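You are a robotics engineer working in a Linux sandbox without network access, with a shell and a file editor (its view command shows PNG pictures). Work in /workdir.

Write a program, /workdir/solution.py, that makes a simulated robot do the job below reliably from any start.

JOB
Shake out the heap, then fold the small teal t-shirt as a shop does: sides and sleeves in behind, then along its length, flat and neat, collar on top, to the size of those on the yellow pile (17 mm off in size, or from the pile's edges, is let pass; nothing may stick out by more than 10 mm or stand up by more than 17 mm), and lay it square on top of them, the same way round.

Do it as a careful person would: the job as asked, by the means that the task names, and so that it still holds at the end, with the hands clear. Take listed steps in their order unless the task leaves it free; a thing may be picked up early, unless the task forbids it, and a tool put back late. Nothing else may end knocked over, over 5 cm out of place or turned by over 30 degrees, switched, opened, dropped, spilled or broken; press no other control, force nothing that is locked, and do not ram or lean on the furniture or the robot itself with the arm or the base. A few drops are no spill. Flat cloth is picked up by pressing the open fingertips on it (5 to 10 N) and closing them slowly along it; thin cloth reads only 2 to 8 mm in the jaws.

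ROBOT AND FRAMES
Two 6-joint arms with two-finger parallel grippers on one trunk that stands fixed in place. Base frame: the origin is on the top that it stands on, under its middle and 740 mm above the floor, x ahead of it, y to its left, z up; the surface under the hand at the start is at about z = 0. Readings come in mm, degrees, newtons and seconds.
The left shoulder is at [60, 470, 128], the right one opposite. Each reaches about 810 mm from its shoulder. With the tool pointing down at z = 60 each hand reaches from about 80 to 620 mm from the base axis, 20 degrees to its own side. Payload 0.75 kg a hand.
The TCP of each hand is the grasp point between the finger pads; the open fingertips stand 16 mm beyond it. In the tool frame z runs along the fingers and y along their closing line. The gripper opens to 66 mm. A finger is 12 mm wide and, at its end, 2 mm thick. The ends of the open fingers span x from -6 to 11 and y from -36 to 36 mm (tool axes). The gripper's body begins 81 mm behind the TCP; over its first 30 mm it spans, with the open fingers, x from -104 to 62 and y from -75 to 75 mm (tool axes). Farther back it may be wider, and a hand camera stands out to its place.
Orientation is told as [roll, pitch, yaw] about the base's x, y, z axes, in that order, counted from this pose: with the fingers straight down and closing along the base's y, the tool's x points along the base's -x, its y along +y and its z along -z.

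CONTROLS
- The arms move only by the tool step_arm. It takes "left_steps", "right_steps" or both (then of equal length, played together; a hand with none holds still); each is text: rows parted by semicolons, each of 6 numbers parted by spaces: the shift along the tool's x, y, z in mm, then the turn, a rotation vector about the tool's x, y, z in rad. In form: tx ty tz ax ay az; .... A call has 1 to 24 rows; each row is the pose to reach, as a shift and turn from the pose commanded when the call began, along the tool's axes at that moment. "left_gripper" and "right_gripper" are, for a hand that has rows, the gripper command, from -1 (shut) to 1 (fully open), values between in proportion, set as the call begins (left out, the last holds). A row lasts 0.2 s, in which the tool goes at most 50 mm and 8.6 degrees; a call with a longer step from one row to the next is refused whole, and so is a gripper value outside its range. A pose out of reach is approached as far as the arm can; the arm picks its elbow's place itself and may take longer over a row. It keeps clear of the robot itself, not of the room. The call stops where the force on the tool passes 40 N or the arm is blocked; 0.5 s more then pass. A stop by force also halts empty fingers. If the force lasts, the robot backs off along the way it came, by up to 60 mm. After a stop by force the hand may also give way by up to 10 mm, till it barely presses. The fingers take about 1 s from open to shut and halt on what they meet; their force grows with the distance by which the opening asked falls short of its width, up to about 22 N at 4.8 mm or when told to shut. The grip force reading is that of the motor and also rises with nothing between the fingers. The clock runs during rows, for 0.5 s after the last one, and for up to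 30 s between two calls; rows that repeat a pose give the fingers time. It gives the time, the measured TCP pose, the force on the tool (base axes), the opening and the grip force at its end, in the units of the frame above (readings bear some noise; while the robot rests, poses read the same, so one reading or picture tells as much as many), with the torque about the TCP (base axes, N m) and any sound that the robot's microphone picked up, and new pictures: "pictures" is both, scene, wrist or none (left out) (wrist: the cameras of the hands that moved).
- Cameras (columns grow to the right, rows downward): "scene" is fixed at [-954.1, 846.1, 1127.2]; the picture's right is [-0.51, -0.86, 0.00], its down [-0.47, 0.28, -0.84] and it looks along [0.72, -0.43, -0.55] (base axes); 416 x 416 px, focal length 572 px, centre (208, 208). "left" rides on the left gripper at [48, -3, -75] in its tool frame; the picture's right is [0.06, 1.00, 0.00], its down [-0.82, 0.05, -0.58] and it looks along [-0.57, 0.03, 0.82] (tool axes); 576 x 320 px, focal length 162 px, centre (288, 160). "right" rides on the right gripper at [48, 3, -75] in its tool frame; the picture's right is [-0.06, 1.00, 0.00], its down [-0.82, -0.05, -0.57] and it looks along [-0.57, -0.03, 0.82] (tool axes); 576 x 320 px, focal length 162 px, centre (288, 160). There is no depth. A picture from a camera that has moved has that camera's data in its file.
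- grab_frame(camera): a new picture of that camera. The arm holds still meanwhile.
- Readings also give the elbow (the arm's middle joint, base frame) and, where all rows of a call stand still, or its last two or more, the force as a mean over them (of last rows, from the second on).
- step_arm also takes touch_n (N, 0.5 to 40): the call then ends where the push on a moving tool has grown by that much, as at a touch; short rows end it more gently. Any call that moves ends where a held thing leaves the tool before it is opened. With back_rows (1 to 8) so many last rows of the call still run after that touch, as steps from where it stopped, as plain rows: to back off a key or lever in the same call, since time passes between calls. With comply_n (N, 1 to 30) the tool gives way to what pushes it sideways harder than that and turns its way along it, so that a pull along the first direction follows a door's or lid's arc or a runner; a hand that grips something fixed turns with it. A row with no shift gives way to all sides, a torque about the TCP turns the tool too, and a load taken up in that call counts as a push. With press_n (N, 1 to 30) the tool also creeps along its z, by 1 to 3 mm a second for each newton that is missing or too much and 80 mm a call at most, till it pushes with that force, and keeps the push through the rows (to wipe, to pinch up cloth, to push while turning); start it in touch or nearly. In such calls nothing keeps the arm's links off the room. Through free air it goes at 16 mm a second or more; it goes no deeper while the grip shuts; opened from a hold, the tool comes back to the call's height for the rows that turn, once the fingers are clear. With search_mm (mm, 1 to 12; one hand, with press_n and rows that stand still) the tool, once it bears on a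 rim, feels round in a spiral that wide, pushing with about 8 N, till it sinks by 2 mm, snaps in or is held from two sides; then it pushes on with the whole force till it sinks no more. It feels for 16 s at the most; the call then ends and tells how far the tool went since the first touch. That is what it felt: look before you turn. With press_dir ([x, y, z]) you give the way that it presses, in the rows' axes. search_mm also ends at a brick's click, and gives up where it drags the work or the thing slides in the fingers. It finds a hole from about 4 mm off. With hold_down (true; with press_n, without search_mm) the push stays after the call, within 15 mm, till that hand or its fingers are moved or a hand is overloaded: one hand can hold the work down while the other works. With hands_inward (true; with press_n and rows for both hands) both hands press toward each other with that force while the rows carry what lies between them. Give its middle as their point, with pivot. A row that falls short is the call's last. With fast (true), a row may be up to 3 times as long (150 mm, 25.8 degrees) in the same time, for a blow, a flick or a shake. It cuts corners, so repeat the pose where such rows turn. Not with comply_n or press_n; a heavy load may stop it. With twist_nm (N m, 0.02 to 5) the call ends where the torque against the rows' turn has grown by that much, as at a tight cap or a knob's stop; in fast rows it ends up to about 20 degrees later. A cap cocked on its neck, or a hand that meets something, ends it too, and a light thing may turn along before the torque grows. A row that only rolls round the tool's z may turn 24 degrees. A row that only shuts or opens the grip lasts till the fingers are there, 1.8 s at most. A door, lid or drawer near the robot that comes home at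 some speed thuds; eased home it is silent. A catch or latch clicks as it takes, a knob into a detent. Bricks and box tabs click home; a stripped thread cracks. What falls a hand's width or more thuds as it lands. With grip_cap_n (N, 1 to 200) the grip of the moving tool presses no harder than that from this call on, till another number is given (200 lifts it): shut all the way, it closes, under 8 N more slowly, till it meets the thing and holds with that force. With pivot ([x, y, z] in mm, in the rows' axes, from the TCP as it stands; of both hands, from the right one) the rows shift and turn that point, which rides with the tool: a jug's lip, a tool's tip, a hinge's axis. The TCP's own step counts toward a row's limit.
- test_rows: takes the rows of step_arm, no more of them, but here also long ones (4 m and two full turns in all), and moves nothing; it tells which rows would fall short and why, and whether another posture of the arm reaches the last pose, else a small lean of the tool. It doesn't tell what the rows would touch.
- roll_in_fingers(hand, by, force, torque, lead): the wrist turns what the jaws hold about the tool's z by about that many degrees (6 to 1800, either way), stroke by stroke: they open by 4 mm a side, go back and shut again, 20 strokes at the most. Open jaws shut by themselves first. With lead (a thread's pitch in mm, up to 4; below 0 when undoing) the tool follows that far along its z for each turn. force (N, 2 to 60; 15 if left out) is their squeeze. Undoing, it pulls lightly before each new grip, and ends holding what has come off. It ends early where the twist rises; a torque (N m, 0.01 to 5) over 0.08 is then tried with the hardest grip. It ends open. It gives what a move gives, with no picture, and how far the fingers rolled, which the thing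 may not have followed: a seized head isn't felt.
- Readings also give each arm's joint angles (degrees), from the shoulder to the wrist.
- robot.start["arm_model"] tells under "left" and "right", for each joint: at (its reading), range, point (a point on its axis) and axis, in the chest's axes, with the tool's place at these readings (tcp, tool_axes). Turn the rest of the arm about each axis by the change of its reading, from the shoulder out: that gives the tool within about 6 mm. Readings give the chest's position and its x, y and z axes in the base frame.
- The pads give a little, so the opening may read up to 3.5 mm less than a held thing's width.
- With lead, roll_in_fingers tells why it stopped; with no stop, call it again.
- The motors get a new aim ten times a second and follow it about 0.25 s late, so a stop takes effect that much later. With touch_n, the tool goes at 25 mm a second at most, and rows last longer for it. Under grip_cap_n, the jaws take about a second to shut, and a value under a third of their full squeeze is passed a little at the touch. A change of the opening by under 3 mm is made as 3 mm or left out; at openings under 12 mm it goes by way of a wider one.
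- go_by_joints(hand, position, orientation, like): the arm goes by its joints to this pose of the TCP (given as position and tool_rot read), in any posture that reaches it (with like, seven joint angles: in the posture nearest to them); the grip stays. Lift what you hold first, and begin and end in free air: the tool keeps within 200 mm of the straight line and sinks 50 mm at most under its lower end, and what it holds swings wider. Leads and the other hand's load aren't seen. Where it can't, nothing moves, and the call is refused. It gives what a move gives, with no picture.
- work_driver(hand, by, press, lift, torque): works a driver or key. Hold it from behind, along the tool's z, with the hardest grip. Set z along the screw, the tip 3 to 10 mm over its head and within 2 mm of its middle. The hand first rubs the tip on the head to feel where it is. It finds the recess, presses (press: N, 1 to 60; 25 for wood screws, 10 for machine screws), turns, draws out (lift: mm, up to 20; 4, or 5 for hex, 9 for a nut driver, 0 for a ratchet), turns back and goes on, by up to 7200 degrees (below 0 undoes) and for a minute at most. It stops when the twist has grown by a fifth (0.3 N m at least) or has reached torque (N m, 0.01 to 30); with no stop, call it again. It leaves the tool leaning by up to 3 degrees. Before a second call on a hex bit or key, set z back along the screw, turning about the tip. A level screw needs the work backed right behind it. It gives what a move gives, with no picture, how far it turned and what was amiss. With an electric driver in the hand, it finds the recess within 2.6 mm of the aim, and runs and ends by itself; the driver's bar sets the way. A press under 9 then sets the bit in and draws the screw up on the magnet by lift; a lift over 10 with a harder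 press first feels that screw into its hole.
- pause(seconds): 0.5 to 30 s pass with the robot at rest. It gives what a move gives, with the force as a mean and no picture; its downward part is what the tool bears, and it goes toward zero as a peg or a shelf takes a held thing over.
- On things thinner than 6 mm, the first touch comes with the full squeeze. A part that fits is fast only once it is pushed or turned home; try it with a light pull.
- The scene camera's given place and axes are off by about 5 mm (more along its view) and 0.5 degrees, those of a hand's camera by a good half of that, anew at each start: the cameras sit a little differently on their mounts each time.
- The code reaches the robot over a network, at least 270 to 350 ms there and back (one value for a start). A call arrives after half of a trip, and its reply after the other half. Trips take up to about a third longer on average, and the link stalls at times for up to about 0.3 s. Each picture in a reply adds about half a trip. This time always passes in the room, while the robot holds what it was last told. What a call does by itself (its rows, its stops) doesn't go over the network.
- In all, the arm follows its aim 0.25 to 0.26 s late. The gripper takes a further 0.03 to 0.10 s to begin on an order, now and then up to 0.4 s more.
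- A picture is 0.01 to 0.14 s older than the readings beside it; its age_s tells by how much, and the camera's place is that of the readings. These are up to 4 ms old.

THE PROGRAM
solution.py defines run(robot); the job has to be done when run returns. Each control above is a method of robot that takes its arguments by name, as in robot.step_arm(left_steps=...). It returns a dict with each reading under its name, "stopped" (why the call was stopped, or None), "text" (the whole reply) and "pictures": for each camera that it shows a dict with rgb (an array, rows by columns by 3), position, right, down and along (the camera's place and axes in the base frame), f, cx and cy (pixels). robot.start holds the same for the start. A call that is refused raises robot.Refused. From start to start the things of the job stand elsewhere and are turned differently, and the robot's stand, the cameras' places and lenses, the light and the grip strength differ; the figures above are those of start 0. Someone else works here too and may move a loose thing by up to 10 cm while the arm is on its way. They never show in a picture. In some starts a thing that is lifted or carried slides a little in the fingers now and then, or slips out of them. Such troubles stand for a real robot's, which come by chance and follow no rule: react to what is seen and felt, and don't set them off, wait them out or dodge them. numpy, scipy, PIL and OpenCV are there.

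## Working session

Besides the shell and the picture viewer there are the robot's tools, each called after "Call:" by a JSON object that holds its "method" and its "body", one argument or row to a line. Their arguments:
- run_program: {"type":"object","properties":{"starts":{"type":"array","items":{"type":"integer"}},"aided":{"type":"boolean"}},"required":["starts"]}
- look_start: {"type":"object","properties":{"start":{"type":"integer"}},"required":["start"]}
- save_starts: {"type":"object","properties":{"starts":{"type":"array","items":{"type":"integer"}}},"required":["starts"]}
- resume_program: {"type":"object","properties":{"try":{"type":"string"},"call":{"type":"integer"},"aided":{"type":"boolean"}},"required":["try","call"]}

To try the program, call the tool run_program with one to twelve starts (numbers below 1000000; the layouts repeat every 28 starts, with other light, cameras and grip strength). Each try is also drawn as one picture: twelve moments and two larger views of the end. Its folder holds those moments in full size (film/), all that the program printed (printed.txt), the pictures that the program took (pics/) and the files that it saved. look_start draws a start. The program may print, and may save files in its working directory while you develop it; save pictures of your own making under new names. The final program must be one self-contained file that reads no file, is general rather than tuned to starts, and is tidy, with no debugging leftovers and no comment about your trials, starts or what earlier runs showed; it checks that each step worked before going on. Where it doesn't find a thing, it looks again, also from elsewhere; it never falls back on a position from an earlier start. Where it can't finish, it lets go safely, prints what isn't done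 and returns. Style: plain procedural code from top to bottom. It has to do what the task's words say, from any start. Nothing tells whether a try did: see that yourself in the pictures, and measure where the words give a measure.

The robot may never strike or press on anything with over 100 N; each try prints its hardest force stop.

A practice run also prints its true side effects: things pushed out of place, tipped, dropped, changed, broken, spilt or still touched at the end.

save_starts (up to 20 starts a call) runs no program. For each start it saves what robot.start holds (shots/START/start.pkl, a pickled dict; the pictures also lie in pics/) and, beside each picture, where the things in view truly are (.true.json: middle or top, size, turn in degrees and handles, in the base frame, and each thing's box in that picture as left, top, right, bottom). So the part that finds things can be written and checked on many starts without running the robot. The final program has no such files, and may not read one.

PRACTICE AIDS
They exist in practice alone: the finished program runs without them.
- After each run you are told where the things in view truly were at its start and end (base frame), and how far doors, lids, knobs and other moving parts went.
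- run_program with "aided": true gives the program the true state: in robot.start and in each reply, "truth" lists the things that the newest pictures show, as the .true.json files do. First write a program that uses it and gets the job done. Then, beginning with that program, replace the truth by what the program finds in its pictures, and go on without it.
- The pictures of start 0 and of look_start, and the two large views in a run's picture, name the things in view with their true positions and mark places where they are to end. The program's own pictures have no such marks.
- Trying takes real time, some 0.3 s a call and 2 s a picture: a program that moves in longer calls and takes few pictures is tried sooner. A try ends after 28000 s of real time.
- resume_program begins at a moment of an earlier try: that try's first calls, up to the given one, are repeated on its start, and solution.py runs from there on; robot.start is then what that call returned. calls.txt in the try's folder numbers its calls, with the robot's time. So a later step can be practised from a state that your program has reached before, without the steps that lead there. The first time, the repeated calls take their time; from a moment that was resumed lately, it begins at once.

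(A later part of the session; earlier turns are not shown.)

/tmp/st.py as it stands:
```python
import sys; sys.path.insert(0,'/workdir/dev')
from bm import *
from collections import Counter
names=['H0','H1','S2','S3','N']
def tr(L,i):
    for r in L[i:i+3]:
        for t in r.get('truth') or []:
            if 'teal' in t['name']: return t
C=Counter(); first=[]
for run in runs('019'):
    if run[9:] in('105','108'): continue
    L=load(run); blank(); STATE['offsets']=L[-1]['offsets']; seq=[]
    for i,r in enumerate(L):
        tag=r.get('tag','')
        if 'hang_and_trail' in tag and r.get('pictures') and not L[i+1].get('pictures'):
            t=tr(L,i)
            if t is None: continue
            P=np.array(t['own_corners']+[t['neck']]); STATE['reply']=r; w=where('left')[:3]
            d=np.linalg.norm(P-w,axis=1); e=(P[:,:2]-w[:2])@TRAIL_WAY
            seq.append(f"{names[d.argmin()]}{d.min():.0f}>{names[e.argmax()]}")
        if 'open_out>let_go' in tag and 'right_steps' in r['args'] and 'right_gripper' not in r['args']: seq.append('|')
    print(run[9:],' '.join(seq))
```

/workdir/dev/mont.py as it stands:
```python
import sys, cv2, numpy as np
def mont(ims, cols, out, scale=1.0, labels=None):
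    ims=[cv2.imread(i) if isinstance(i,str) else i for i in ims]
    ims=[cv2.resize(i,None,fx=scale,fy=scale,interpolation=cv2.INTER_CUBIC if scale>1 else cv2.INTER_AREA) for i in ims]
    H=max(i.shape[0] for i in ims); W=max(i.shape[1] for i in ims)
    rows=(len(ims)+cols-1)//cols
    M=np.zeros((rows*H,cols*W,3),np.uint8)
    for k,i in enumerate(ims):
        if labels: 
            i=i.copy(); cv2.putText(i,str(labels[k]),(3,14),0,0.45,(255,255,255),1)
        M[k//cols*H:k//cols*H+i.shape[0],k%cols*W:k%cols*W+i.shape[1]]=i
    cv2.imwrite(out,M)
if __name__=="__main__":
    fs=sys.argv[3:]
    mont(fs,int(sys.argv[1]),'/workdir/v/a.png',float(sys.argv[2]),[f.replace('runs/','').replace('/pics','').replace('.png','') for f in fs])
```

```bash
cd /workdir; cat src/d_survey.py
```

```text
# ---------------------------------------------------------------- looking at the table

HALF_SHIRT = np.array([[14, 0], [9, 38], [0, 52], [16, 78], [39, 131], [76, 212], [102, 243], [185, 198], [189, 158],
                       [437, 158], [437, 0]], float)
SHIRT_LENGTH, HALF_WIDTH = HALF_SHIRT[-2]
CELL = 2.0
TABLE = grid((-40, -420), (680, 460), CELL)
CALIBRATION_POSES = {
    "left": [[230, 280, 354, 0, 0, 0], [333, 178, 334, 10, 0, 50], [252, 76, 285, 15, 0, 0],
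             [404, 76, 245, 20, 0, 90], [334, 146, 315, 20, 0, 150], [284, -68, 187, 35, 0, 60]],
    "right": [[300, -250, 354, 0, 0, 0], [332, -198, 334, 10, 0, -50], [298, -302, 284, -10, 0, 0],
              [380, -330, 244, 0, 0, -90], [334, -247, 315, 20, 0, -150], [400, -400, 234, 0, 0, -60]]}
OPEN_FINGERS = np.array([[0, 126], [90, 132], [226, 109], [243, 117], [243, 142], [196, 262], [168, 304], [392, 304],
                         [368, 275], [331, 146], [335, 120], [345, 117], [478, 155], [576, 156], [576, 320], [0, 320]])


def look_from(routes, **options):
    go(routes, rest=2, pictures="wrist", **options)
    return [view_of(hand, STATE["reply"]) for hand in routes]


def learn_the_room():
    """Find the pile and the basket, and calibrate both arms on the edges of the pile's board and of the table."""
    views = []
    for shift in ([0, 0, 0], [-30, 20, 25], [30, 10, -15]):
        for poses in zip(*CALIBRATION_POSES.values()):
            views += look_from({hand: pose + np.r_[shift, 0, 0, 0] for hand, pose in zip(HANDS, poses)}, grip=1)
        left, right = ([view for view in views if view["hand"] == hand] for hand in HANDS)
        pile = rough_pile(right)
        if pile is not None and calibrate(views, pile):
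            STATE["pile"], STATE["basket"] = rough_pile(right), find_basket(left)
            return go({"left": easy_pose("left", [330, 230, 320], Y), "right": PARK["right"]})
    raise Unfinished("the yellow pile and its board were not found")


def shirt_pixels(view):
    """Masks of the shirt with its print, of the pile, and of the robot."""
    warm = view["yellow"] | view["orange"]
    count, labels = cv2.connectedComponents(warm.astype(np.uint8))
    yellow_share = np.bincount(labels.ravel(), view["yellow"].ravel(), count) / np.bincount(labels.ravel())
    pile = warm & (yellow_share[labels] > 0.4) & (np.bincount(labels.ravel())[labels] > 150)
    shirt = cv2.morphologyEx((view["teal"] | warm & ~pile).astype(np.uint8), cv2.MORPH_CLOSE, np.ones((3, 3))) > 0
    fingers = cv2.fillPoly(np.zeros(shirt.shape, np.uint8), [OPEN_FINGERS], 1)[:, ::OWN_SIDE[view["hand"]]] > 0
    return shirt, pile, fingers | grown(view["dark"], 7)


def largest(mask):
    count, labels = cv2.connectedComponents(cv2.morphologyEx(mask.astype(np.uint8), cv2.MORPH_OPEN, np.ones((3, 3))))
    sizes = np.bincount(labels.ravel(), minlength=2)[1:]
    return labels == 1 + sizes.argmax()


def from_above(views, height=4.0):
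    """The views joined into maps of the table; the nearest and steepest view counts most.

    The footprint is where all views see the shirt, which also holds for a tall heap.
    """
    points = raised(TABLE, height)
    weights, sums, footprint = 1e-12, 0.0, True
    for view in views:
        shirt, pile, robot = shirt_pixels(view)
        pixels, ray = project(view, points), points - view["eye"]
        visible = sample(robot, pixels, 1.0) < 0.01
        weight = visible * (300 * ray[..., 2] ** 2 / np.linalg.norm(ray, axis=-1) ** 3) ** 6
        here = np.stack([sample(mask, pixels) for mask in (shirt, pile, shirt & (view["orange"] | view["yellow"]))])
        weights, sums = weights + weight, sums + weight * here
        footprint = footprint & (~visible | (here[0] + here[1] > 0.1))
    shirt, pile, emblem = sums / weights > 0.5
    return {"shirt": largest(shirt), "footprint": largest(shirt & footprint), "pile": largest(pile), "print": emblem}


def area(mask):
    return mask.sum() * CELL ** 2


def survey(stations=(150, 320, 490), height=4.0):
    """Look over the free part of the table with both hands."""
    views = []
    for x in sorted(stations, reverse=bool(STATE["pose"]["left"][0] > np.mean(stations))):
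        views += look_from({"left": easy_pose("left", [x, 220, 300], Y), "right": easy_pose("right", [x, -40, 300], Y)}, grip=1)
    sight = from_above(views, height)
    if area(sight["shirt"]) < 5000:
        raise Unfinished("the teal shirt was not found")
    return sight


def end_of(shirt, direction):
    """The outermost bit of cloth in a direction, and the way it points."""
    points = TABLE[shirt]
    tip = points[np.argmax(points @ direction)]
    tip = points[np.linalg.norm(points - tip, axis=1) < 10].mean(0)
    outward = unit(tip - points[np.linalg.norm(points - tip, axis=1) < 45].mean(0))
    return tip + 3 * outward, outward


def rim(mask, place, axis, side, stations):
    """How far a mask reaches along one of a place's axes, to one side, at some stations on the other."""
    points = local(TABLE[mask], place)
    return side * np.array([np.max(side * points[np.abs(points[:, 1 - axis] - station) < 1.5, axis], initial=-999) + 0.5
                            for station in stations])


def fitted_line(stations, values):
    """Slope, offset and unevenness of the line through most of some values."""
    first, second = np.triu_indices(len(stations), len(stations) // 3)
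    slope = np.median((values[second] - values[first]) / (stations[second] - stations[first]))
    offset = np.median(values - slope * stations)
    return slope, offset, np.percentile(np.abs(values - slope * stations - offset), 90)


def outline():
    """Points all round the flat shirt in its own frame, whose x runs from the collar to the hem."""
    half = np.vstack([np.linspace(a, b, int(np.linalg.norm(b - a) / 6), endpoint=False) for a, b in zip(HALF_SHIRT, HALF_SHIRT[1:])])
    return np.vstack([half, half * [1, -1]])


def depth_in(mask):
    """A function that tells how far points lie inside a mask."""
    inside, outside = (cv2.distanceTransform(part.astype(np.uint8), cv2.DIST_L2, 5) for part in (mask, ~mask))
    depth = CELL * (inside - outside - mask + 0.5)
    return lambda points: map_coordinates(depth, (points - TABLE[0, 0]).T / CELL, order=1, cval=-99.0)


def fitted_outline(depth, points, place):
    """The place near a rough one where points lie best on a mask's edge, and how far each is off."""
    fit = least_squares(lambda place: depth(placed(points, place)), place, loss="cauchy", f_scale=3.0)
    return fit.x, np.abs(fit.fun)


def top_edge(y):
    """Points on the edge that runs from sleeve to sleeve over the collar."""
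    return np.stack([np.interp(np.abs(y), HALF_SHIRT[:7, 1], HALF_SHIRT[:7, 0]), y], -1)


def find_shoulders(shirt):
    """The shirt's place as its collar tells it; None unless that lies flat and free, with both shoulders or a sleeve."""
    contours = cv2.findContours(shirt.astype(np.uint8), cv2.RETR_EXTERNAL, cv2.CHAIN_APPROX_NONE)[0]
    edge = TABLE[tuple(max(contours, key=len)[:, 0, ::-1].T)]
    depth, best, found = depth_in(shirt), 2.8, None
    for right, left in ((-140, 140), (-85, 215), (-215, 85)):
        points, places = top_edge(np.arange(right, left + 1, 5.0)), []
        chord = points[-1] - points[0]
        for k, start in enumerate(edge):
            onward = np.roll(edge, -k, 0)[::-1] - start
            angle = heading(onward[np.argmax(np.linalg.norm(onward, axis=1) > np.linalg.norm(chord))]) - heading(chord)
            places.append(np.r_[placed(-points[0], np.r_[start, angle]), wrap(angle)])
        place, errors = fitted_outline(depth, points, min(places, key=lambda place: np.mean(depth(placed(points, place)) ** 2)))
        say("shoulders", place, np.sqrt(np.mean(errors ** 2)))
        if np.sqrt(np.mean(errors ** 2)) < best:
            best, found = np.sqrt(np.mean(errors ** 2)), place
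    return found


def find_hem(shirt):
    """The shirt's place as its lower part tells it; None unless that lies flat and free."""
    patch, best, place = grid((-252, -252), (253, 253), 3 * CELL), 0.93, None
    for angle in range(0, 360, 4):
        inside, margin, around = (drawn(placed(box(length, 2 * HALF_WIDTH + extra) - [75, 0], np.array([0, 0, angle])), patch)
                                  for length, extra in ((134, -16), (166, 16), (210, 60)))
        around *= (1 - margin) * (patch @ toward(angle) > -150)
        score = cv2.filter2D(shirt[::3, ::3].astype(np.float32), -1, inside / inside.sum() - around / around.sum(),
                             borderType=cv2.BORDER_CONSTANT)
        if score.max() > best:
            best, place = score.max(), np.r_[TABLE[::3, ::3].reshape(-1, 2)[score.argmax()], angle]
    if place is None:
        return None
    across, along = np.arange(-110.0, 111, 5), np.arange(-150.0, -44, 5)
    slope, offset, uneven = fitted_line(across, rim(shirt, place, 0, 1, across))
    left, right = (rim(shirt, place, 1, side, along) for side in (1, -1))
    say("hem", place, best, uneven, np.percentile(np.abs(left - right - 2 * HALF_WIDTH), 80))
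    if uneven > 10 or np.percentile(np.abs(left - right - 2 * HALF_WIDTH), 80) > 26:
        return None
    place = np.r_[placed([offset, np.median(left + right) / 2], place), place[2] - np.degrees(slope)]
    return np.r_[placed([-SHIRT_LENGTH, 0], place), place[2]]


def grip_on(mask, place, point, outward, depth):
    """A grip on the cloth's edge near a point of a place's frame; outward is an angle in that frame."""
    spot = np.r_[placed(point, place), place[2] + outward]
    return {"point": placed([np.median(rim(mask, spot, 0, 1, [-4, 0, 4])) - depth, 0], spot), "inward": -toward(spot[2])}


def fitted_box(mask, place):
    """Place, length and width of a nearly rectangular thing, from a rough place of it."""
    for _ in range(3):
        points = local(TABLE[mask], place)
        low, high = np.percentile(points, [15, 85], axis=0)
        along = np.arange(low[0], high[0], 4.0)
        slopes = [fitted_line(along, rim(mask, place, 1, side, along))[0] for side in (1, -1)]
        place = np.r_[placed((low + high) / 2, place), place[2] + np.degrees(np.mean(slopes))]
    half = (high - low) / 2
    ends = np.array([[side * np.percentile(side * rim(mask, place, axis, side, np.linspace(-1, 1, 31) * half[1 - axis]), 70)
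                      for axis in (0, 1)] for side in (-1, 1)])
    return np.r_[placed(ends.mean(0), place), place[2]], ends[1] - ends[0]


def look_at_pile(height):
    """Maps from the right hand above the pile, true at some height."""
    views = []
    for x, y in ((-75, 25), (25, -10)):
        views += look_from({"right": easy_pose("right", np.r_[STATE["pile"][:2] + [x, y], 275], Y, roll_near=60)}, grip=1)
    return from_above(views, height)
```

```bash
cd /workdir; cat src/e_spread.py
```

```text
# ---------------------------------------------------------------- shaking out

TRAIL_FROM, TRAIL_TO = np.array([425.0, -10.0, 500.0]), np.array([170.0, 260.0, 170.0])
TRAIL_WAY = unit((TRAIL_FROM - TRAIL_TO)[:2])
OPEN_PLACE = np.array([550.0, 65.0, -10.0])


def end_grip(shirt, direction):
    tip, outward = end_of(shirt, direction)
    return {"point": tip - 28 * outward, "inward": -outward}


def pinch_end(hand, shirt, directions):
    """Pinch the first of the cloth's ends that the hand can get at."""
    pinch([{hand: end_grip(shirt, direction)} for direction in directions], width=48, slack=40)


def hang_and_trail():
    """Shake the shirt from the left hand and trail it on the table, so that its lowest end lies apart.

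    Returns the cloth's footprint and how far that end is from the hand along the cloth.
    """
    carry({"left": shifted("left", STATE["pose"]["left"], Z * 150)})
    shake({"left": [easy_pose("left", [380, 80, z], period=360.0) for z in (550, 470)]})
    carry({"left": easy_pose("left", TRAIL_FROM, period=360.0)}, rest=2)
    carry({"left": [easy_pose("left", point, period=360.0) for point in np.linspace(TRAIL_FROM, TRAIL_TO, 4)[1:]]}, step=35)
    views = look_from({"right": easy_pose("right", [260, -40, 260], Y)}, grip=1)
    views += look_from({"right": easy_pose("right", [420, -10, 260], Y)})
    shirt = from_above(views)["footprint"]
    if area(shirt) < 3000:
        raise Setback("the trailing shirt was not seen")
    held = where("left")
    return shirt, np.linalg.norm(end_of(shirt, TRAIL_WAY)[0] - held[:2]) + 0.55 * held[2]


def lay_between(width):
    """Shake the shirt between the hands and lay it down so that what hung lowest lies toward the robot."""
    shake(pair([(300, 100, 470, 0), (300, 100, 390, 0)], width))
    way = [(*placed([x, 0], OPEN_PLACE), z, OPEN_PLACE[2]) for x, z in ((-350, 370), (-230, 260), (-110, 140), (0, 30))]
    carry(pair(way[:1], width), rest=2)
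    carry(pair(way[1:], width), step=35)
    let_go(dict.fromkeys(HANDS, np.zeros(2)))


def open_out(shirt, first=()):
    """Find two far ends of the crumpled shirt and lay it down between them. Some ends may be named to begin with."""
    points = TABLE[shirt]
    directions = sorted((toward(angle) for angle in range(0, 360, 20)),
                        key=lambda d: points.mean(0) @ d - (points @ d).max())
    pinch_end("left", shirt, [*first, *directions])
    lengths = [0.0]
    while True:
        shirt, length = hang_and_trail()
        say("length", length)
        lengths.append(length)
        if length > 470 or min(lengths[-2:]) > 435 or len(lengths) > 5:
            break
        carry({"left": shifted("left", STATE["pose"]["left"], [-20, 20, -125])})
        let_go({"left": np.zeros(2)})
        pinch_end("left", shirt, [TRAIL_WAY])
    pinch_end("right", shirt, [TRAIL_WAY])
    lay_between(min(length - 65, 400))


def lay_by_sleeves(shirt):
    """Take a shirt that lies folded from a sleeve to a corner of the hem by both sleeves, which frees the hem."""
    across = max((toward(OPEN_PLACE[2] + angle) for angle in (45, 135)), key=lambda d: np.ptp(TABLE[shirt] @ d))
    pinch([{hand: end_grip(shirt, side * across) for hand, side in OWN_SIDE.items()}], width=48, slack=40)
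    middle, width, facing = held_at()
    carry({hand: shifted(hand, STATE["pose"][hand], Z * 150) for hand in HANDS})
    lay_between(min(width + 5, 400))


def folding_place():
    """Where the shirt is to lie: clear of the pile and, if the basket allows, with room for a finger beside the board."""
    place = np.array([145.0, 140.0, -20.0])
    while True:
        finger, cuff = placed([[63, -222], [152, 238]], place)
        on_pile = (np.abs(local(placed(outline(), place), STATE["pile"])) < PILE_SIZE / 2 + 12).all(1).any()
        if not on_pile and not (on_board(finger, 15) and local(cuff, STATE["basket"])[1] < -BASKET_SIZE[1] / 2 - 55):
            return place
        place += [0, 3, -0.1]


def shows_print(sight, place):
    """Whether the print is seen on the shirt's chest."""
    return area(sight["print"] & (drawn(placed(box(220, 200) + [140, 0], place), TABLE) > 0)) > 300


def edge_grips(shirt, place, facing, spots, outward, astray, slack):
    """Grips for hands that face some way, at the first of some spots and its mirror image where the edge lies about right."""
    depth, left = depth_in(shirt), np.sign(toward(facing) @ toward(place[2]))
    for spot in spots:
        points = np.array([grip_on(shirt, place, spot * [1, side], outward, 22)["point"] for side in (left, -left)])
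        grips = pair_grips(points, -toward(place[2] + outward))
        off = np.abs(local(points - 22 * grips["left"]["inward"], place)[:, 0] - spot[0]).max()
        if abs(wrap(facing)) < 105 and off < astray and depth(points).min() > 13 and pinch_poses(grips, slack=slack):
            return grips
    return None


def shoulder_hold(shirt, place):
    spots = top_edge(np.array([155, 140, 125, 110]))
    return edge_grips(shirt, place, place[2], spots, 180, 20, 15) or edge_grips(shirt, place, place[2], spots, 180, 36, 15)


def hem_hold(shirt, place, facing):
    return edge_grips(shirt, place, facing, np.array([[SHIRT_LENGTH, y] for y in (135, 120, 105)]), 0, 25, 40)


def lay_by_shoulders(grips, place):
    """Shake the shirt by its shoulders and lay it at the folding place, the collar toward the robot."""
    pinch([grips])
    middle, width, facing = held_at()
    goal, held = folding_place(), local(middle, place)[0]
    hang = SHIRT_LENGTH - held + 18
    carry(pair([(*(middle + 0.3 * ([330, 80] - middle)), 130, facing), (330, 90, 330, (facing + goal[2]) / 2),
                (350, 90, hang + 110, goal[2])], width))
    shake(pair([(350, 90, hang + 110, goal[2]), (350, 90, hang + 50, goal[2])], width))
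    way = [(*placed([held - 17 + x, 0], goal), z, goal[2]) for x, z in
           ((hang + 18, hang + 15), (hang - 75, hang - 35), (0.5 * hang, 0.57 * hang), (0.22 * hang, 0.29 * hang), (25, 35), (0, 14))]
    carry(pair(way[:1], width), rest=4)
    carry(pair(way[1:], width), step=35)
    let_go(dict.fromkeys(HANDS, -22 * toward(goal[2])))


def lay_by_hem(grips):
    """Shake the shirt by its hem and lay it at the folding place, the collar toward the robot."""
    pinch([grips], slack=40)
    middle, width, facing = held_at()
    carry(pair([(*(middle + [300, 80]) / 2, 200, facing), (300, 80, 400, facing / 2)], width))
    shake(pair([(300, 80, 510, 0), (300, 80, 450, 0)], width))
    goal = folding_place()
    way = [(*placed([x, 0], goal), z, goal[2]) for x, z in ((-15, 460), (-15, 430), (130, 290), (285, 140), (390, 42), (425, 20))]
    carry(pair(way[:1], width), rest=4)
    carry(pair(way[1:], width), step=35)
    let_go(dict.fromkeys(HANDS, 18 * toward(goal[2])))


def lies_ready(sight, place, leeway):
    """The shirt's exact place if it lies flat and face down where it can be folded, else None.

    The sleeves and the hem's corners end up inside, so they may be less exact.
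    """
    points = outline()
    points = points[(np.abs(points[:, 1]) < 120) | (points[:, 0] > 230)]
    place, errors = fitted_outline(depth_in(sight["shirt"]), points, place)
    allowed = leeway * np.where(np.linalg.norm(np.abs(points) - HALF_SHIRT[-2], axis=1) < 45, 24, 14)
    sleeves = min((side * rim(sight["shirt"], place, 1, side, np.arange(70, 180, 5))).max() for side in (1, -1))
    astray = place - folding_place()
    say("ready?", place, "astray", astray, "err", (errors - allowed).max(), "at", points[np.argmax(errors - allowed)], "sleeves", sleeves, "print", area(sight["print"]))
    if (errors > allowed).any() or sleeves < 220 - 28 * leeway or shows_print(sight, place):
        return None
    in_reach = np.linalg.norm(placed([413, -20], place) - SHOULDER["right"][:2]) < 705
    return place if in_reach and np.linalg.norm(astray[:2]) < 35 and abs(wrap(astray[2])) < 9 else None


def find_shirt(shirt):
    """The shirt's place as told by its collar and by its hem, each None unless it lies free."""
    collar, hem = find_shoulders(shirt), find_hem(shirt)
    if collar is None and hem is not None and np.abs(rim(shirt, hem, 0, -1, [-50, 50])).max() < 30:
        collar = hem
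    return collar, hem


def lay_better(sight, collar, hem, before):
    """Take the best hold that the shirt offers and lay it anew; before names the holds so far. Returns this one's name.

    A shirt taken by the hem that points to the robot comes down on its other face. One that lies face up
    otherwise is turned over by opening it out from the sleeve on the right.
    """
    shirt = sight["shirt"]
    face_up = [place for place in (hem, collar) if place is not None and shows_print(sight, place)]
    by_shoulders = None if collar is None else shoulder_hold(shirt, collar)
    by_hem, turning = (None if hem is None else hem_hold(shirt, hem, hem[2] + way) for way in (0, 180))
    if face_up and not turning or len(before) > 5 and "ends" not in before[-5:]:
        open_out(shirt, [toward(place[2] - 100) for place in face_up])
        return "ends"
    if by_shoulders and not face_up and not (by_hem and before[-2:] == ["shoulders"] * 2):
        lay_by_shoulders(by_shoulders, collar)
        return "shoulders"
    if by_hem or turning:
        lay_by_hem(turning or by_hem)
        return "hem"
    if before[-1:] == ["ends"] and area(sight["print"]) < 300:
        lay_by_sleeves(shirt)
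        return "sleeves"
    open_out(sight["footprint"], [toward(-135)] if before[-1:] == ["ends"] else [])
    return "ends"


def spread():
    """Work on the shirt until it lies ready to be folded. Returns its mask and its place."""
    holds, leeway = [], 1.0
    for _ in range(20):
        sight = survey()
        collar, hem = find_shirt(sight["shirt"])
        place = None if collar is None or not holds else lies_ready(sight, collar, leeway)
        if place is not None:
            return sight["shirt"], place
        if collar is not None and hem is not None and not shows_print(sight, collar):
            leeway = min(leeway + 0.15, 1.6)
        try:
            holds.append(lay_better(sight, collar, hem, holds))
        except Setback as setback:
            say("SETBACK", setback)
            holds.append("failed")
            put_down()
    raise Unfinished("the shirt would not lie flat")
```

```bash
cd /workdir; cat src/f_fold.py src/g_run.py src/z_dev.py; cat dev/r2.py; ls dev runs | head -150
```

```text
# ---------------------------------------------------------------- folding

# The sides are folded in a little farther at the hem, where they creep out again when the packet is moved.
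TOP_WIDTH, HEM_WIDTH = 180.0, 166.0
TOP_ZONE, HEM_ZONE = np.arange(50, 200, 6.0), np.arange(330, 420, 6.0)
STRIP_STATIONS = (190, 450)


def arc(start, end, height):
    """Points of the flattened half circle on which an edge of the cloth is turned over."""
    angles = np.linspace(0, np.pi, 7)[1:, None]
    flat = start + (end - start) * (1 - np.cos(angles)) / 2
    return np.c_[flat, 14 + (height - 14) * angles / np.pi + (20 + 0.3 * np.linalg.norm(end - start)) * np.sin(angles)]


def mirrored(point, line):
    return placed(local(point, line) * [1, -1], line)


def turning(grip, place, crease, height):
    """A grip with the line that it is to be mirrored at, and the spin of the fingers that this takes."""
    line = np.r_[placed([0, crease], place), place[2]]
    spin = wrap(2 * (line[2] - heading(grip["inward"])) + 180)
    return grip | {"line": line, "end": mirrored(grip["point"], line), "spin": spin, "height": height}


def sleeve_grips(shirt, place, crease):
    """Grips on a sleeve: on its cuff, or else on its upper edge."""
    side, depth = np.sign(crease), depth_in(shirt)
    spots = [([x, side * y], 62) for x, y in ((150, 217), (130, 228))] + [(top_edge(side * y), 155) for y in (210, 195, 180, 165)]
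    grips = [grip_on(shirt, place, spot, side * outward, 22) for spot, outward in spots]
    return [turning(grip, place, crease, 30) for grip in grips
            if depth(grip["point"][None])[0] > 12 and side * local(grip["point"], place)[1] > 145]


def hem_grips(shirt, place, crease, insets, height):
    """Grips on the shirt's side near the hem."""
    side = np.sign(crease)
    end = rim(shirt, place, 0, 1, side * np.arange(55, 80, 5)).mean()
    widths = side * rim(shirt, place, 1, side, end - np.arange(20, 70, 5))
    end -= 5 * np.argmax(widths > widths.max() - 10)
    return [turning(grip_on(shirt, place, [end - x, crease], side * 90, 20), place, crease, height) for x in insets]


def turn_over(options):
    """Pinch an edge of the cloth and turn it over. The fingers end pointing back along it.

    Returns the stroke with which each hand can comb the edge flat.
    """
    grips = pinch(options, slack=10)
    routes, ways = {}, {}
    for hand, grip in grips.items():
        route, ways[hand] = [where(hand)], toward(heading(grip["inward"]) + grip["spin"])
        axes, trailing = frame(hand, route[0])[1], unit(np.r_[-0.58 * ways[hand], -1])
        for k, tip in enumerate(arc(route[0][:2], mirrored(grip["held"], grip["line"]), grip["height"]), 1):
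            spun = turn(Z * grip["spin"] * k / 6) @ axes
            route.append(easy_pose(hand, tip, spun[:, 1], unit(axes[:, 2] * (6 - k) + trailing * k), route[-1][5], 360.0))
        routes[hand] = route[1:]
    carry(routes, step=25, rest=1)
    settle({hand: route[-1] for hand, route in routes.items()})
    return {hand: 25 * way for hand, way in ways.items()}


def crease_of(shirt, place, side, zone):
    """How far a long edge lies from the shirt's middle in some zone."""
    return np.percentile(side * rim(shirt, place, 1, side, zone), 65)


def middle_line(shirt, place):
    """The shirt's place with its axis from the middle of the collar to the middle of the lower body."""
    collar = fitted_outline(depth_in(shirt), top_edge(np.arange(-110, 111, 4.0)), place)[0][:2]
    stations = np.arange(300, 385, 5.0)
    waist = placed([stations.mean(), np.mean([rim(shirt, place, 1, side, stations) for side in (1, -1)])], place)
    return np.r_[collar, heading(waist - collar)]


def fold_right(shirt, place):
    """Turn the right side over with a hand at the sleeve and a hand at the hem. Returns the new mask."""
    sleeves = sleeve_grips(shirt, place, -TOP_WIDTH / 2 - 6)
    hems = hem_grips(shirt, place, -HEM_WIDTH / 2 + 1, (24, 39), 22)
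    strokes = turn_over([{"left": sleeve, "right": hem} for sleeve in sleeves for hem in hems])
    peek()
    let_go(strokes)
    shirt = survey(STRIP_STATIONS)["shirt"]
    say("right", rim(shirt, place, 1, -1, np.arange(50, 431, 38)).astype(int))
    if not all(62 < crease_of(shirt, place, -1, zone) < 112 for zone in (TOP_ZONE, HEM_ZONE)):
        raise Setback("the right side did not fold in straight")
    return shirt


def left_crease(place, zone):
    """Where the left edge lies in some zone, as the right hand sees it while the left one holds on."""
    lookout = easy_pose("right", np.r_[placed([335, -105], place), 280], toward(place[2]), roll_near=-30)
    shirt = from_above(look_from({"right": lookout}, grip=1), 7)["shirt"]
    say("left seen", rim(shirt, place, 1, 1, np.arange(50, 431, 38)).astype(int), "hand", local(where("left")[:2], place))
    return crease_of(shirt, place, 1, zone)


def fold_left(shirt, place):
    """Turn the left side over by its sleeve, since only one hand reaches it. Returns the new mask.

    The hem lags behind the sleeve, so the sleeve is first drawn too far, then lifted back and laid anew.
    """
    top = np.clip(TOP_WIDTH - crease_of(shirt, place, -1, TOP_ZONE), 78, 102)
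    hem = np.clip(HEM_WIDTH - crease_of(shirt, place, -1, HEM_ZONE), 80, 96)
    say("aims", top, hem)
    inward = np.r_[toward(place[2] - 90), 0]
    strokes = turn_over([{"left": grip} for grip in sleeve_grips(shirt, place, hem - 26)])
    wide = left_crease(place, HEM_ZONE) - hem
    if wide > 5:
        carry({"left": shifted("left", STATE["pose"]["left"], min(1.8 * wide, 32) * inward)}, step=20, rest=1)
    for _ in range(3):
        wide = np.clip(left_crease(place, TOP_ZONE) - top, -45, 20)
        if abs(wide) < 4:
            break
        end = shifted("left", where("left"), 2 * wide * inward + (30 - where("left")[2]) * Z)
        lifts = [shifted("left", end, z * Z - back * inward) for back, z in ((10, 45), (60, 70), (20, 40)) if wide < 0]
        carry({"left": lifts + [end]}, step=22, rest=1)
        settle({"left": end})
    let_go(strokes)
    shirt = survey(STRIP_STATIONS)["shirt"]
    say("left", rim(shirt, place, 1, 1, np.arange(50, 431, 38)).astype(int))
    say("right", rim(shirt, place, 1, -1, np.arange(50, 431, 38)).astype(int))
    return shirt


def tuck_hem(shirt, place):
    """Turn the wider side in once more near the hem if the strip is too wide there. Returns the new mask."""
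    creases = {hand: crease_of(shirt, place, side, HEM_ZONE) for hand, side in OWN_SIDE.items()}
    excess, hand = sum(creases.values()) - HEM_WIDTH, max(creases, key=creases.get)
    if excess > 20:
        crease = OWN_SIDE[hand] * (creases[hand] - excess - 14)
        let_go(turn_over([{hand: grip} for grip in hem_grips(shirt, place, crease, (40, 55), 28)]))
        shirt = survey(STRIP_STATIONS)["shirt"]
        say("tucked", rim(shirt, place, 1, 1, np.arange(50, 431, 38)).astype(int), rim(shirt, place, 1, -1, np.arange(50, 431, 38)).astype(int))
    stations = np.arange(50, 420, 10.0)
    widths = rim(shirt, place, 1, 1, stations) - rim(shirt, place, 1, -1, stations)
    if not (160 < np.percentile(widths, 85) < 215 and np.percentile(widths, 10) > 135):
        raise Setback("the sides did not fold in to the pile's width")
    return shirt


def end_grips(mask, place, size, depth, insets, **extra):
    """Pairs of grips near the corners of a strip's near end."""
    near_end = np.arange(30, 75, 5) - size[0] / 2
    left, right = (np.median(rim(mask, place, 1, side, near_end)) for side in (1, -1))
    options = []
    for inset in insets:
        points = np.array([grip_on(mask, place, [0, y], 180, depth)["point"] for y in (left - inset, right + inset)])
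        options.append({hand: grip | extra for hand, grip in pair_grips(points, toward(place[2])).items()})
    return options


def fold_length(strip, place):
    """Roll the shoulders over to the hem, which brings the front up. Returns the packet's mask."""
    place, size = fitted_box(strip, place)
    say("strip", place, size)
    grips = pinch(end_grips(strip, place, size, 32, (20, 15, 10)), width=50)
    middle, width, facing = held_at()
    line = np.r_[placed([10, 0], place), place[2] + 90]
    end = mirrored(np.mean([grip["held"] for grip in grips.values()], axis=0), line)
    say("top held", local(middle, place), width, facing - place[2], "end", local(end, place))
    routes = pair(np.c_[arc(middle, end, 32), np.linspace(facing, 2 * place[2] - facing, 6)], width)
    carry(routes, step=30, rest=1)
    settle({hand: route[-1] for hand, route in routes.items()})
    peek()
    let_go(dict.fromkeys(HANDS, 25 * toward(place[2])))
    sight = survey((350, 500), 14)
    size = fitted_box(sight["shirt"], place)[1]
    say("folded", size, "print", area(sight["print"]))
    if not (185 < size[0] < 250 and 160 < size[1] < 220):
        raise Setback("the packet is not of the pile's size")
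    return sight["shirt"]


def stack(packet, place):
    """Take the packet by its fold and draw it onto the pile from the collar end.

    Its far end trails on the table all the way, since the sides would swing open if it hung free.
    """
    go({"left": PARK["left"]})
    pile, pile_size = fitted_box(look_at_pile(PILE_TOP - 8)["pile"], STATE["pile"])
    STATE["pile"] = pile
    place, size = fitted_box(packet, place)
    say("piled", pile, pile_size, "packet", place, size)
    pinch(end_grips(packet, place, size, 24, (24, 18, 12), cants=(10, 14, 6)), width=44, scoop=10)
    middle, width, facing = held_at()
    held = local(middle, place)
    say("held", held, width, facing - place[2])
    way = [(*placed(held + [x, 0], place), z, facing) for x, z in ((8, 60), (30, 130))]
    way += [(*placed([x, y + held[1]], pile), z, pile[2] + wrap(facing - place[2])) for x, y, z in
            ((160, 170, 130), (132, 0, 130), (60, 0, 140), (-10, 0, 130), (-60, 0, PILE_TOP + 45), (-98, 0, PILE_TOP + 28))]
    routes = pair_freely(way, width)
    carry({hand: route[:4] for hand, route in routes.items()}, step=25)
    peek()
    carry({hand: route[4:] for hand, route in routes.items()}, step=20, rest=1)
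    settle({hand: route[-1] for hand, route in routes.items()})
    peek()
    away = [(*placed([x, 0], pile), PILE_TOP + z, pile[2]) for x, z in ((-100, 80), (-20, 150))]
    let_go(dict.fromkeys(HANDS, -18 * toward(pile[2])), pair_freely(away, width + 15))
    go({"left": [easy_pose("left", [250, 50, 250], roll_near=STATE["pose"]["left"][5]), PARK["left"]]})


def pat(spots, closing, height):
    """Press the cloth down with the right hand's open fingers at some spots."""
    for spot in spots:
        pose = easy_pose("right", np.r_[spot, height + 55], closing, roll_near=STATE["pose"]["right"][5] / 2)
        go({"right": pose}, grip=jaws(36))
        go({"right": shifted("right", pose, -40 * Z)}, step=20)
        stay(["right"], press_n=7, rest=5)
        go({"right": pose})


# ---------------------------------------------------------------- the job

def retried(step, shirt, place):
    """Do a step of the folding; if the fingers miss the cloth, look again and try anew."""
    for _ in range(3):
        try:
            return step(shirt, place)
        except Missed:
            shirt = survey(height=14 if step is stack else 4)["shirt"]
    raise Setback("the fingers kept missing the cloth")


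def finish():
    """Pat the shirt flat on the pile and check how it lies."""
    pile = STATE["pile"]
    laid, size = fitted_box(look_at_pile(PILE_TOP + 18)["shirt"], pile)
    say("laid", local(laid[:2], pile), laid[2] - pile[2], size)
    close_ups()
    pat(placed([[-80, 62], [-80, -62], [-10, 0]], laid), toward(laid[2]), PILE_TOP + 20)
    laid, size = fitted_box(look_at_pile(PILE_TOP + 18)["shirt"], pile)
    say("patted", local(laid[:2], pile), laid[2] - pile[2], size)
    go(PARK)


def do_job():
    learn_the_room()
    say("pile", STATE["pile"], "basket", STATE["basket"])
    for _ in range(4):
        shirt, place = spread()
        place = middle_line(shirt, place)
        say("READY", place)
        try:
            for step in (fold_right, fold_left, tuck_hem, fold_length, stack):
                shirt = retried(step, shirt, place)
            return finish()
        except Setback as setback:
            say("SETBACK", setback)
            failure = setback
            put_down()
    raise failure


def run(robot):
    begin(robot)
    try:
        do_job()
    except (Unfinished, Setback, robot.Refused) as reason:
        say("UNFINISHED", reason, traceback.format_exc())
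        print("The shirt is not folded and stacked:", reason)
        try:
            put_down()
        except (Unfinished, robot.Refused):
            stay(HANDS, grip=jaws(30))

# ================================================================ DEV ONLY
import pickle, time, os, traceback
LOG = []
T0 = time.time()

def say(*a):
    with open("trace.txt", "a") as f:
        print(*[np.round(x, 1).tolist() if isinstance(x, (np.ndarray, float, np.floating)) else x for x in a], file=f)

def teal_truth(r=None):
    for e in ([r] if r else LOG[::-1]):
        for t in e.get("truth") or []:
            if "teal" in t["name"]:
                return t

class Spy:
    def __init__(self, robot):
        self.robot, self.start, self.Refused = robot, robot.start, robot.Refused
        LOG.append(dict(robot.start))
    def __getattr__(self, name):
        def call(**kw):
            r = getattr(self.robot, name)(**kw)
            import inspect
            tag = ">".join(f.function for f in inspect.stack()[1:8][::-1] if f.function not in ("move", "stay", "run", "<module>", "main", "go", "carry", "_run_code", "look_from"))
            LOG.append(dict(r, call=name, args=kw, tag=tag, offsets=dict(STATE["offsets"]), mount=dict(STATE["mount"])))
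            txt = []
            if "left_position" in r:
                old, STATE["reply"] = STATE["reply"], r
                for h in HANDS:
                    if h + "_steps" in kw:
                        txt.append(f"{h[0]}:{np.round(where(h)).astype(int).tolist()} F{np.round(r[h+'_contact_force']).astype(int).tolist()} o{r[h+'_opening']} g{r[h+'_gripper_force']:.0f}")
                STATE["reply"] = old
            if "pile" in STATE and "left_position" in r:
                old, STATE["reply"] = STATE["reply"], r
                B = [balls(h, where(h)) for h in HANDS]
                STATE["reply"] = old
                if min(gap(*B), room_gap(B[0]), room_gap(B[1])) < 10: txt.append(f"!!gaps {gap(*B):.0f} {room_gap(B[0]):.0f} {room_gap(B[1]):.0f}")
            say(f"[{len(LOG)-1}] {tag} t={r.get('t', 0):.1f} real={time.time()-T0:.0f}", *txt, "STOP " + r["stopped"] if r.get("stopped") else "",
                *[f"{k}: {r[k]}" for k in r if "out of reach" in k or "sound" in k])
            t = teal_truth(r) if r.get("pictures") else None
            if t:
                say("      T", [[int(v) for v in c] for c in t["own_corners"]], "neck", t["neck"], "top", t["top_z"], "open", t["lies_open"])
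            if (r.get("t", 0) > STATE.get("cap", 9999) or time.time() - T0 > STATE.get("realcap", 99999)) and r.get("pictures"):
                raise KeyError("cap")
            return r
        return call

def peek():
    stay(HANDS, pictures="both")

def close_ups():
    for x, y, c in ((-60, 30, Y), (90, 0, Y)):
        look_from({"right": easy_pose("right", np.r_[STATE["pile"][:2] + [x, y], 215], c, roll_near=60)}, grip=1)

STATE["cap"], STATE["realcap"] = 640, 6600
main = run
def run(robot):
    try:
        main(Spy(robot))
    except KeyError as e:
        say("CAP" if "cap" in str(e) else traceback.format_exc())
    except Exception:
        say(traceback.format_exc())
        print("EXC", traceback.format_exc()[-300:])
    pickle.dump(LOG, open("log.pkl", "wb"))

def restore0(robot, run, call):
    """Take over calibration and bookkeeping in a resumed try."""
    begin(robot)
    old = pickle.load(open(f"/workdir/runs/{run}/log.pkl", "rb"))
    STATE["offsets"], STATE["mount"] = old[-1]["offsets"], old[-1]["mount"]
    for line in open(f"/workdir/runs/{run}/trace.txt"):
        if line.startswith("pile [") and "basket" in line:
            STATE["pile"], STATE["basket"] = (np.array(eval(part)) for part in line[5:].split(" basket "))
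    for hand in HANDS:
        resync(hand)
        tcp, axes = STATE["command"][hand]
        STATE["command"][hand] = tcp + 5 * Z, axes
if "restore" not in globals(): restore = restore0
def stereo_views():
    for x, y, c in ((-90, 30, Y), (60, 0, Y), (0, 90, X)):
        look_from({"right": easy_pose("right", np.r_[STATE["pile"][:2] + [x + 30, y], 210], c)}, grip=1, )
    stay(["right"], pictures="scene")

def run(robot):
    global V
    V = dict(depth=24, width=44, cants=(10, 14, 6), line=10, hem_end=32, end=28, comb=22, top_depth=32, top_width=50, rise=0.27, high=130, stop=-95)
    restore(robot, "025_start129", 154)
    place = np.array([154.7, 140.6, -19.1])
    stack(fold_length(survey((190, 470))["shirt"], place), place)
    stereo_views()
dev:
aft2.py
after.py
base.py
bm.py
cal.py
cal0.py
cal2.py
cal_0.pkl
cal_1.pkl
cal_2.pkl
cal_3.pkl
cal_4.pkl
cal_6.pkl
calchk.py
calfull.pkl
df.py
dryA.py
dryF.py
dryZ.py
dryall.sh
drysome.sh
e1.py
e2.py
e3.py
e4.py
ev.py
f_fold_B.txt
fake.py
fv.py
fz.py
lag.py
lay.py
layouts.npy
lf.py
lib.py
mont.py
mos.py
nips.py
oo.py
piles.npy
pinches.py
pv.py
r1.py
r2.py
rv.py
seq.py
sh.py
sights.pkl
sk.py
st.py
stackA.txt
sv.py
t1.py
t2.py
t3.py
t4.py
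t5.py
tr.sh
vw.py
x1.py
x2.py
x3.py
x4.py
x5.py
x6.py
x7.py
x8.py
x9.py
xlib.py
zl.py

runs:
002_start6
004_start0
005_start0
005_start13
005_start2
005_start6
006_start0
007_start0
008_start0
009_start0
009_start1
009_start11
009_start18
009_start2
009_start24
009_start3
009_start4
009_start5
009_start6
009_start7
009_start8
010_start0
011_start0
012_start0
013_start0
014_start0
014_start1
014_start11
014_start18
014_start2
014_start24
014_start3
014_start4
014_start5
014_start6
014_start7
014_start8
015_start0
015_start1
015_start10
015_start13
015_start15
015_start16
015_start19
015_start2
015_start20
015_start24
015_start3
015_start9
016_start1
017_start1
018_start1
019_start100
019_start101
019_start102
019_start103
019_start104
019_start105
019_start106
019_start107
019_start108
019_start109
019_start110
019_start111
020_start112
020_start113
020_start114
020_start115
020_start116
020_start117
020_start118
020_start119
020_start120
020_start121
020_start122
020_start123
021_start123
```

```bash
cd /workdir; cat dev/lf.py; cat dev/lib.py | head -80
```

```text
"""lf.py NNN starts...: READY, right flap, left looks, left result in the shirt frame"""
from st import *
ims=[];lab=[]; cols=0
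for s in sys.argv[2:]:
    run=f'{sys.argv[1]}_start{s}'
    R=[l for l in open(f'../runs/{run}/trace.txt') if l.startswith('READY')]
    place=np.array(eval(R[0][6:])); L=load(run); blank()
    first=next(i for i,r in enumerate(L) if 'fold_right' in r.get('tag',''))
    G=[[g for g in groups(L,'spread>survey') if g[0]<first][-1]]+groups(L,'fold_right>survey')[:1]+[[i] for i,r in enumerate(L) if r.get('tag','').endswith('left_crease') and r.get('pictures')][:4]+groups(L,'fold_left>survey')[:1]
    for g in G:
        im,to=aligned(views(L,g),place,lo=(-30,-250 if g is G[0] else -150),hi=(470,250),cell=1.55)
        for t in L[g[-1]].get('truth') or []:
            if 'teal' in t['name']:
                for p in t['own_corners']: q=to(local(p[:2],place)); cv2.circle(im,q,3,(0,255,255),-1); cv2.putText(im,'%d'%p[2],(q[0]+4,q[1]),0,0.4,(0,255,255),1)
        ims.append(im[:,:290] if g is G[0] else cv2.copyMakeBorder(im,0,0,0,290-im.shape[1],cv2.BORDER_CONSTANT)); lab.append(s+' %d'%g[0])
mont(ims,7,'/workdir/v/a.png',1.0,lab)
import sys, glob, pickle, time, numpy as np, cv2
sys.path.insert(0,'/workdir/dev')
from mont import mont
np.set_printoptions(suppress=True,linewidth=170,precision=1)
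for _f in sorted(glob.glob('/workdir/src/[a-y]_*.py')): exec(compile(open(_f).read(),_f,'exec'))
say=lambda *a:None
def load(run): return pickle.load(open(f'/workdir/runs/{run}/log.pkl','rb'))
def blank():
    STATE.update(command={}, pose={h: np.zeros(6) for h in HANDS}, offsets={h: np.zeros(6) for h in HANDS}, mount={h: np.zeros(6) for h in HANDS})
def things(L):
    d={}
    for r in L:
        for t in r.get('truth',[]): d[t['name']+(str(int(t['centre'][2])//28) if 'yellow' in t['name'] else '')]=t
    return d
def bgr(v): return np.ascontiguousarray(v['rgb'][...,::-1])
def views(L, idx, hands=HANDS):
    out=[]
    for i in idx:
        r=L[i]
        if 'offsets' in r: STATE['offsets']=dict(r['offsets']); STATE['mount']=dict(r['mount'])
        out+=[view_of(h,r) for h in hands if h in (r.get('pictures') or {})]
    return out
def mosaic(V, z=4, lo=(-60,-400), hi=(700,480), cell=1.5, each=False):
    P=grid(lo,hi,cell); X3=raised(P,z); acc=0; W=0; outs=[]
    for v in V:
        px=project(v,X3); im=np.stack([sample(v['rgb'][...,k],px) for k in(2,1,0)],-1)
        d=X3-v['eye']; dist=np.linalg.norm(d,axis=-1)
        w=(sample(~grown(v['dark'],9),px)>.99)*((-d[...,2]/dist)**2/dist*300)**8
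        acc=acc+im*w[...,None]; W=W+w; outs.append(im)
    def fin(im):
        im=np.ascontiguousarray(np.clip(im*1.4,0,255).astype(np.uint8)[::-1,::-1])
        for gx in range(0,701,100):
            for gy in range(-400,501,100):
                cv2.circle(im,(int((P[0,-1,1]-gy)/cell),int((P[-1,0,0]-gx)/cell)),1 if gx or gy else 3,(0,0,255),-1)
        return im
    if each: return [fin(o) for o in outs]
    return fin(acc/(W[...,None]+1e-20))
```

```bash
cd /workdir; cd dev; python lf.py 032 137 141 146 147 144; cd ..; grep -h -E "^(READY|SETBACK|MISSED|right|left|strip|folded|laid|aims|tucked)" runs/032_start141/trace.txt runs/032_start137/trace.txt
```

```text
READY [171.2, 158.0, -24.2]
right [-85, -86, -84, -82, -82, -78, -81, -84, -82, -73, -70]
aims 93.8 89.7
left seen [75, 61, 68, 65, 69, 67, 64, 83, 105, 104, 93] hand [141.3, -70.2]
left seen [51, 52, 52, 47, 51, 47, 51, 59, 87, 71, 68] hand [137.5, -98.2]
left seen [-998, -998, -998, 23, 32, 51, 53, 64, 78, 82, 68] hand [139.1, -13.6]
left seen [80, 33, 24, 106, 96, 93, 156, 144, 135, 121, 88] hand [137.8, 77.1]
left [75, 91, 101, 120, 131, 143, 145, 140, 131, 120, 92]
right [-89, -92, -94, -91, -89, -87, -82, -89, -82, -71, -65]
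tucked [78, 91, 99, 111, 117, 112, 108, 96, 87, 86, 82] [-89, -92, -94, -91, -91, -87, -87, -90, -85, -73, -69]
strip [382.2, 74.6, -24.2] [427.6, 203.5]
folded [223.4, 213.3] print 7108.0
laid [-17.2, -11.7] -7.6 [214.4, 204.5]
READY [164.0, 132.5, -21.1]
right [-99, -98, -90, -89, -88, -90, -89, -87, -86, -80, -74]
aims 86.4 80.0
left seen [-998, -998, -998, -73, 54, 52, 82, 107, 136, 97, 22] hand [141.8, -88.1]
left seen [34, 33, 33, 33, 35, 36, 71, 111, 102, 76, 0] hand [140.9, -118.7]
left seen [-998, -998, 38, 20, 35, 37, 73, 109, 109, 76, 0] hand [141.3, -29.4]
left seen [58, 27, 40, 112, 107, 68, 94, 113, 137, 99, 11] hand [141.4, 61.1]
left [84, 109, 102, 78, 74, 67, 90, 113, 140, 99, 11]
right [-115, -110, -104, -102, -100, -99, -94, -91, -87, -79, -70]
tucked [84, 109, 102, 78, 76, 73, 77, 78, 75, 83, 17] [-117, -110, -104, -102, -100, -97, -95, -91, -87, -79, -70]
strip [366.8, 43.1, -22.3] [427.7, 187.4]
folded [219.0, 224.7] print 6844.0
SETBACK the packet is not of the pile's size
MISSED left
SETBACK the fingers caught no cloth
```

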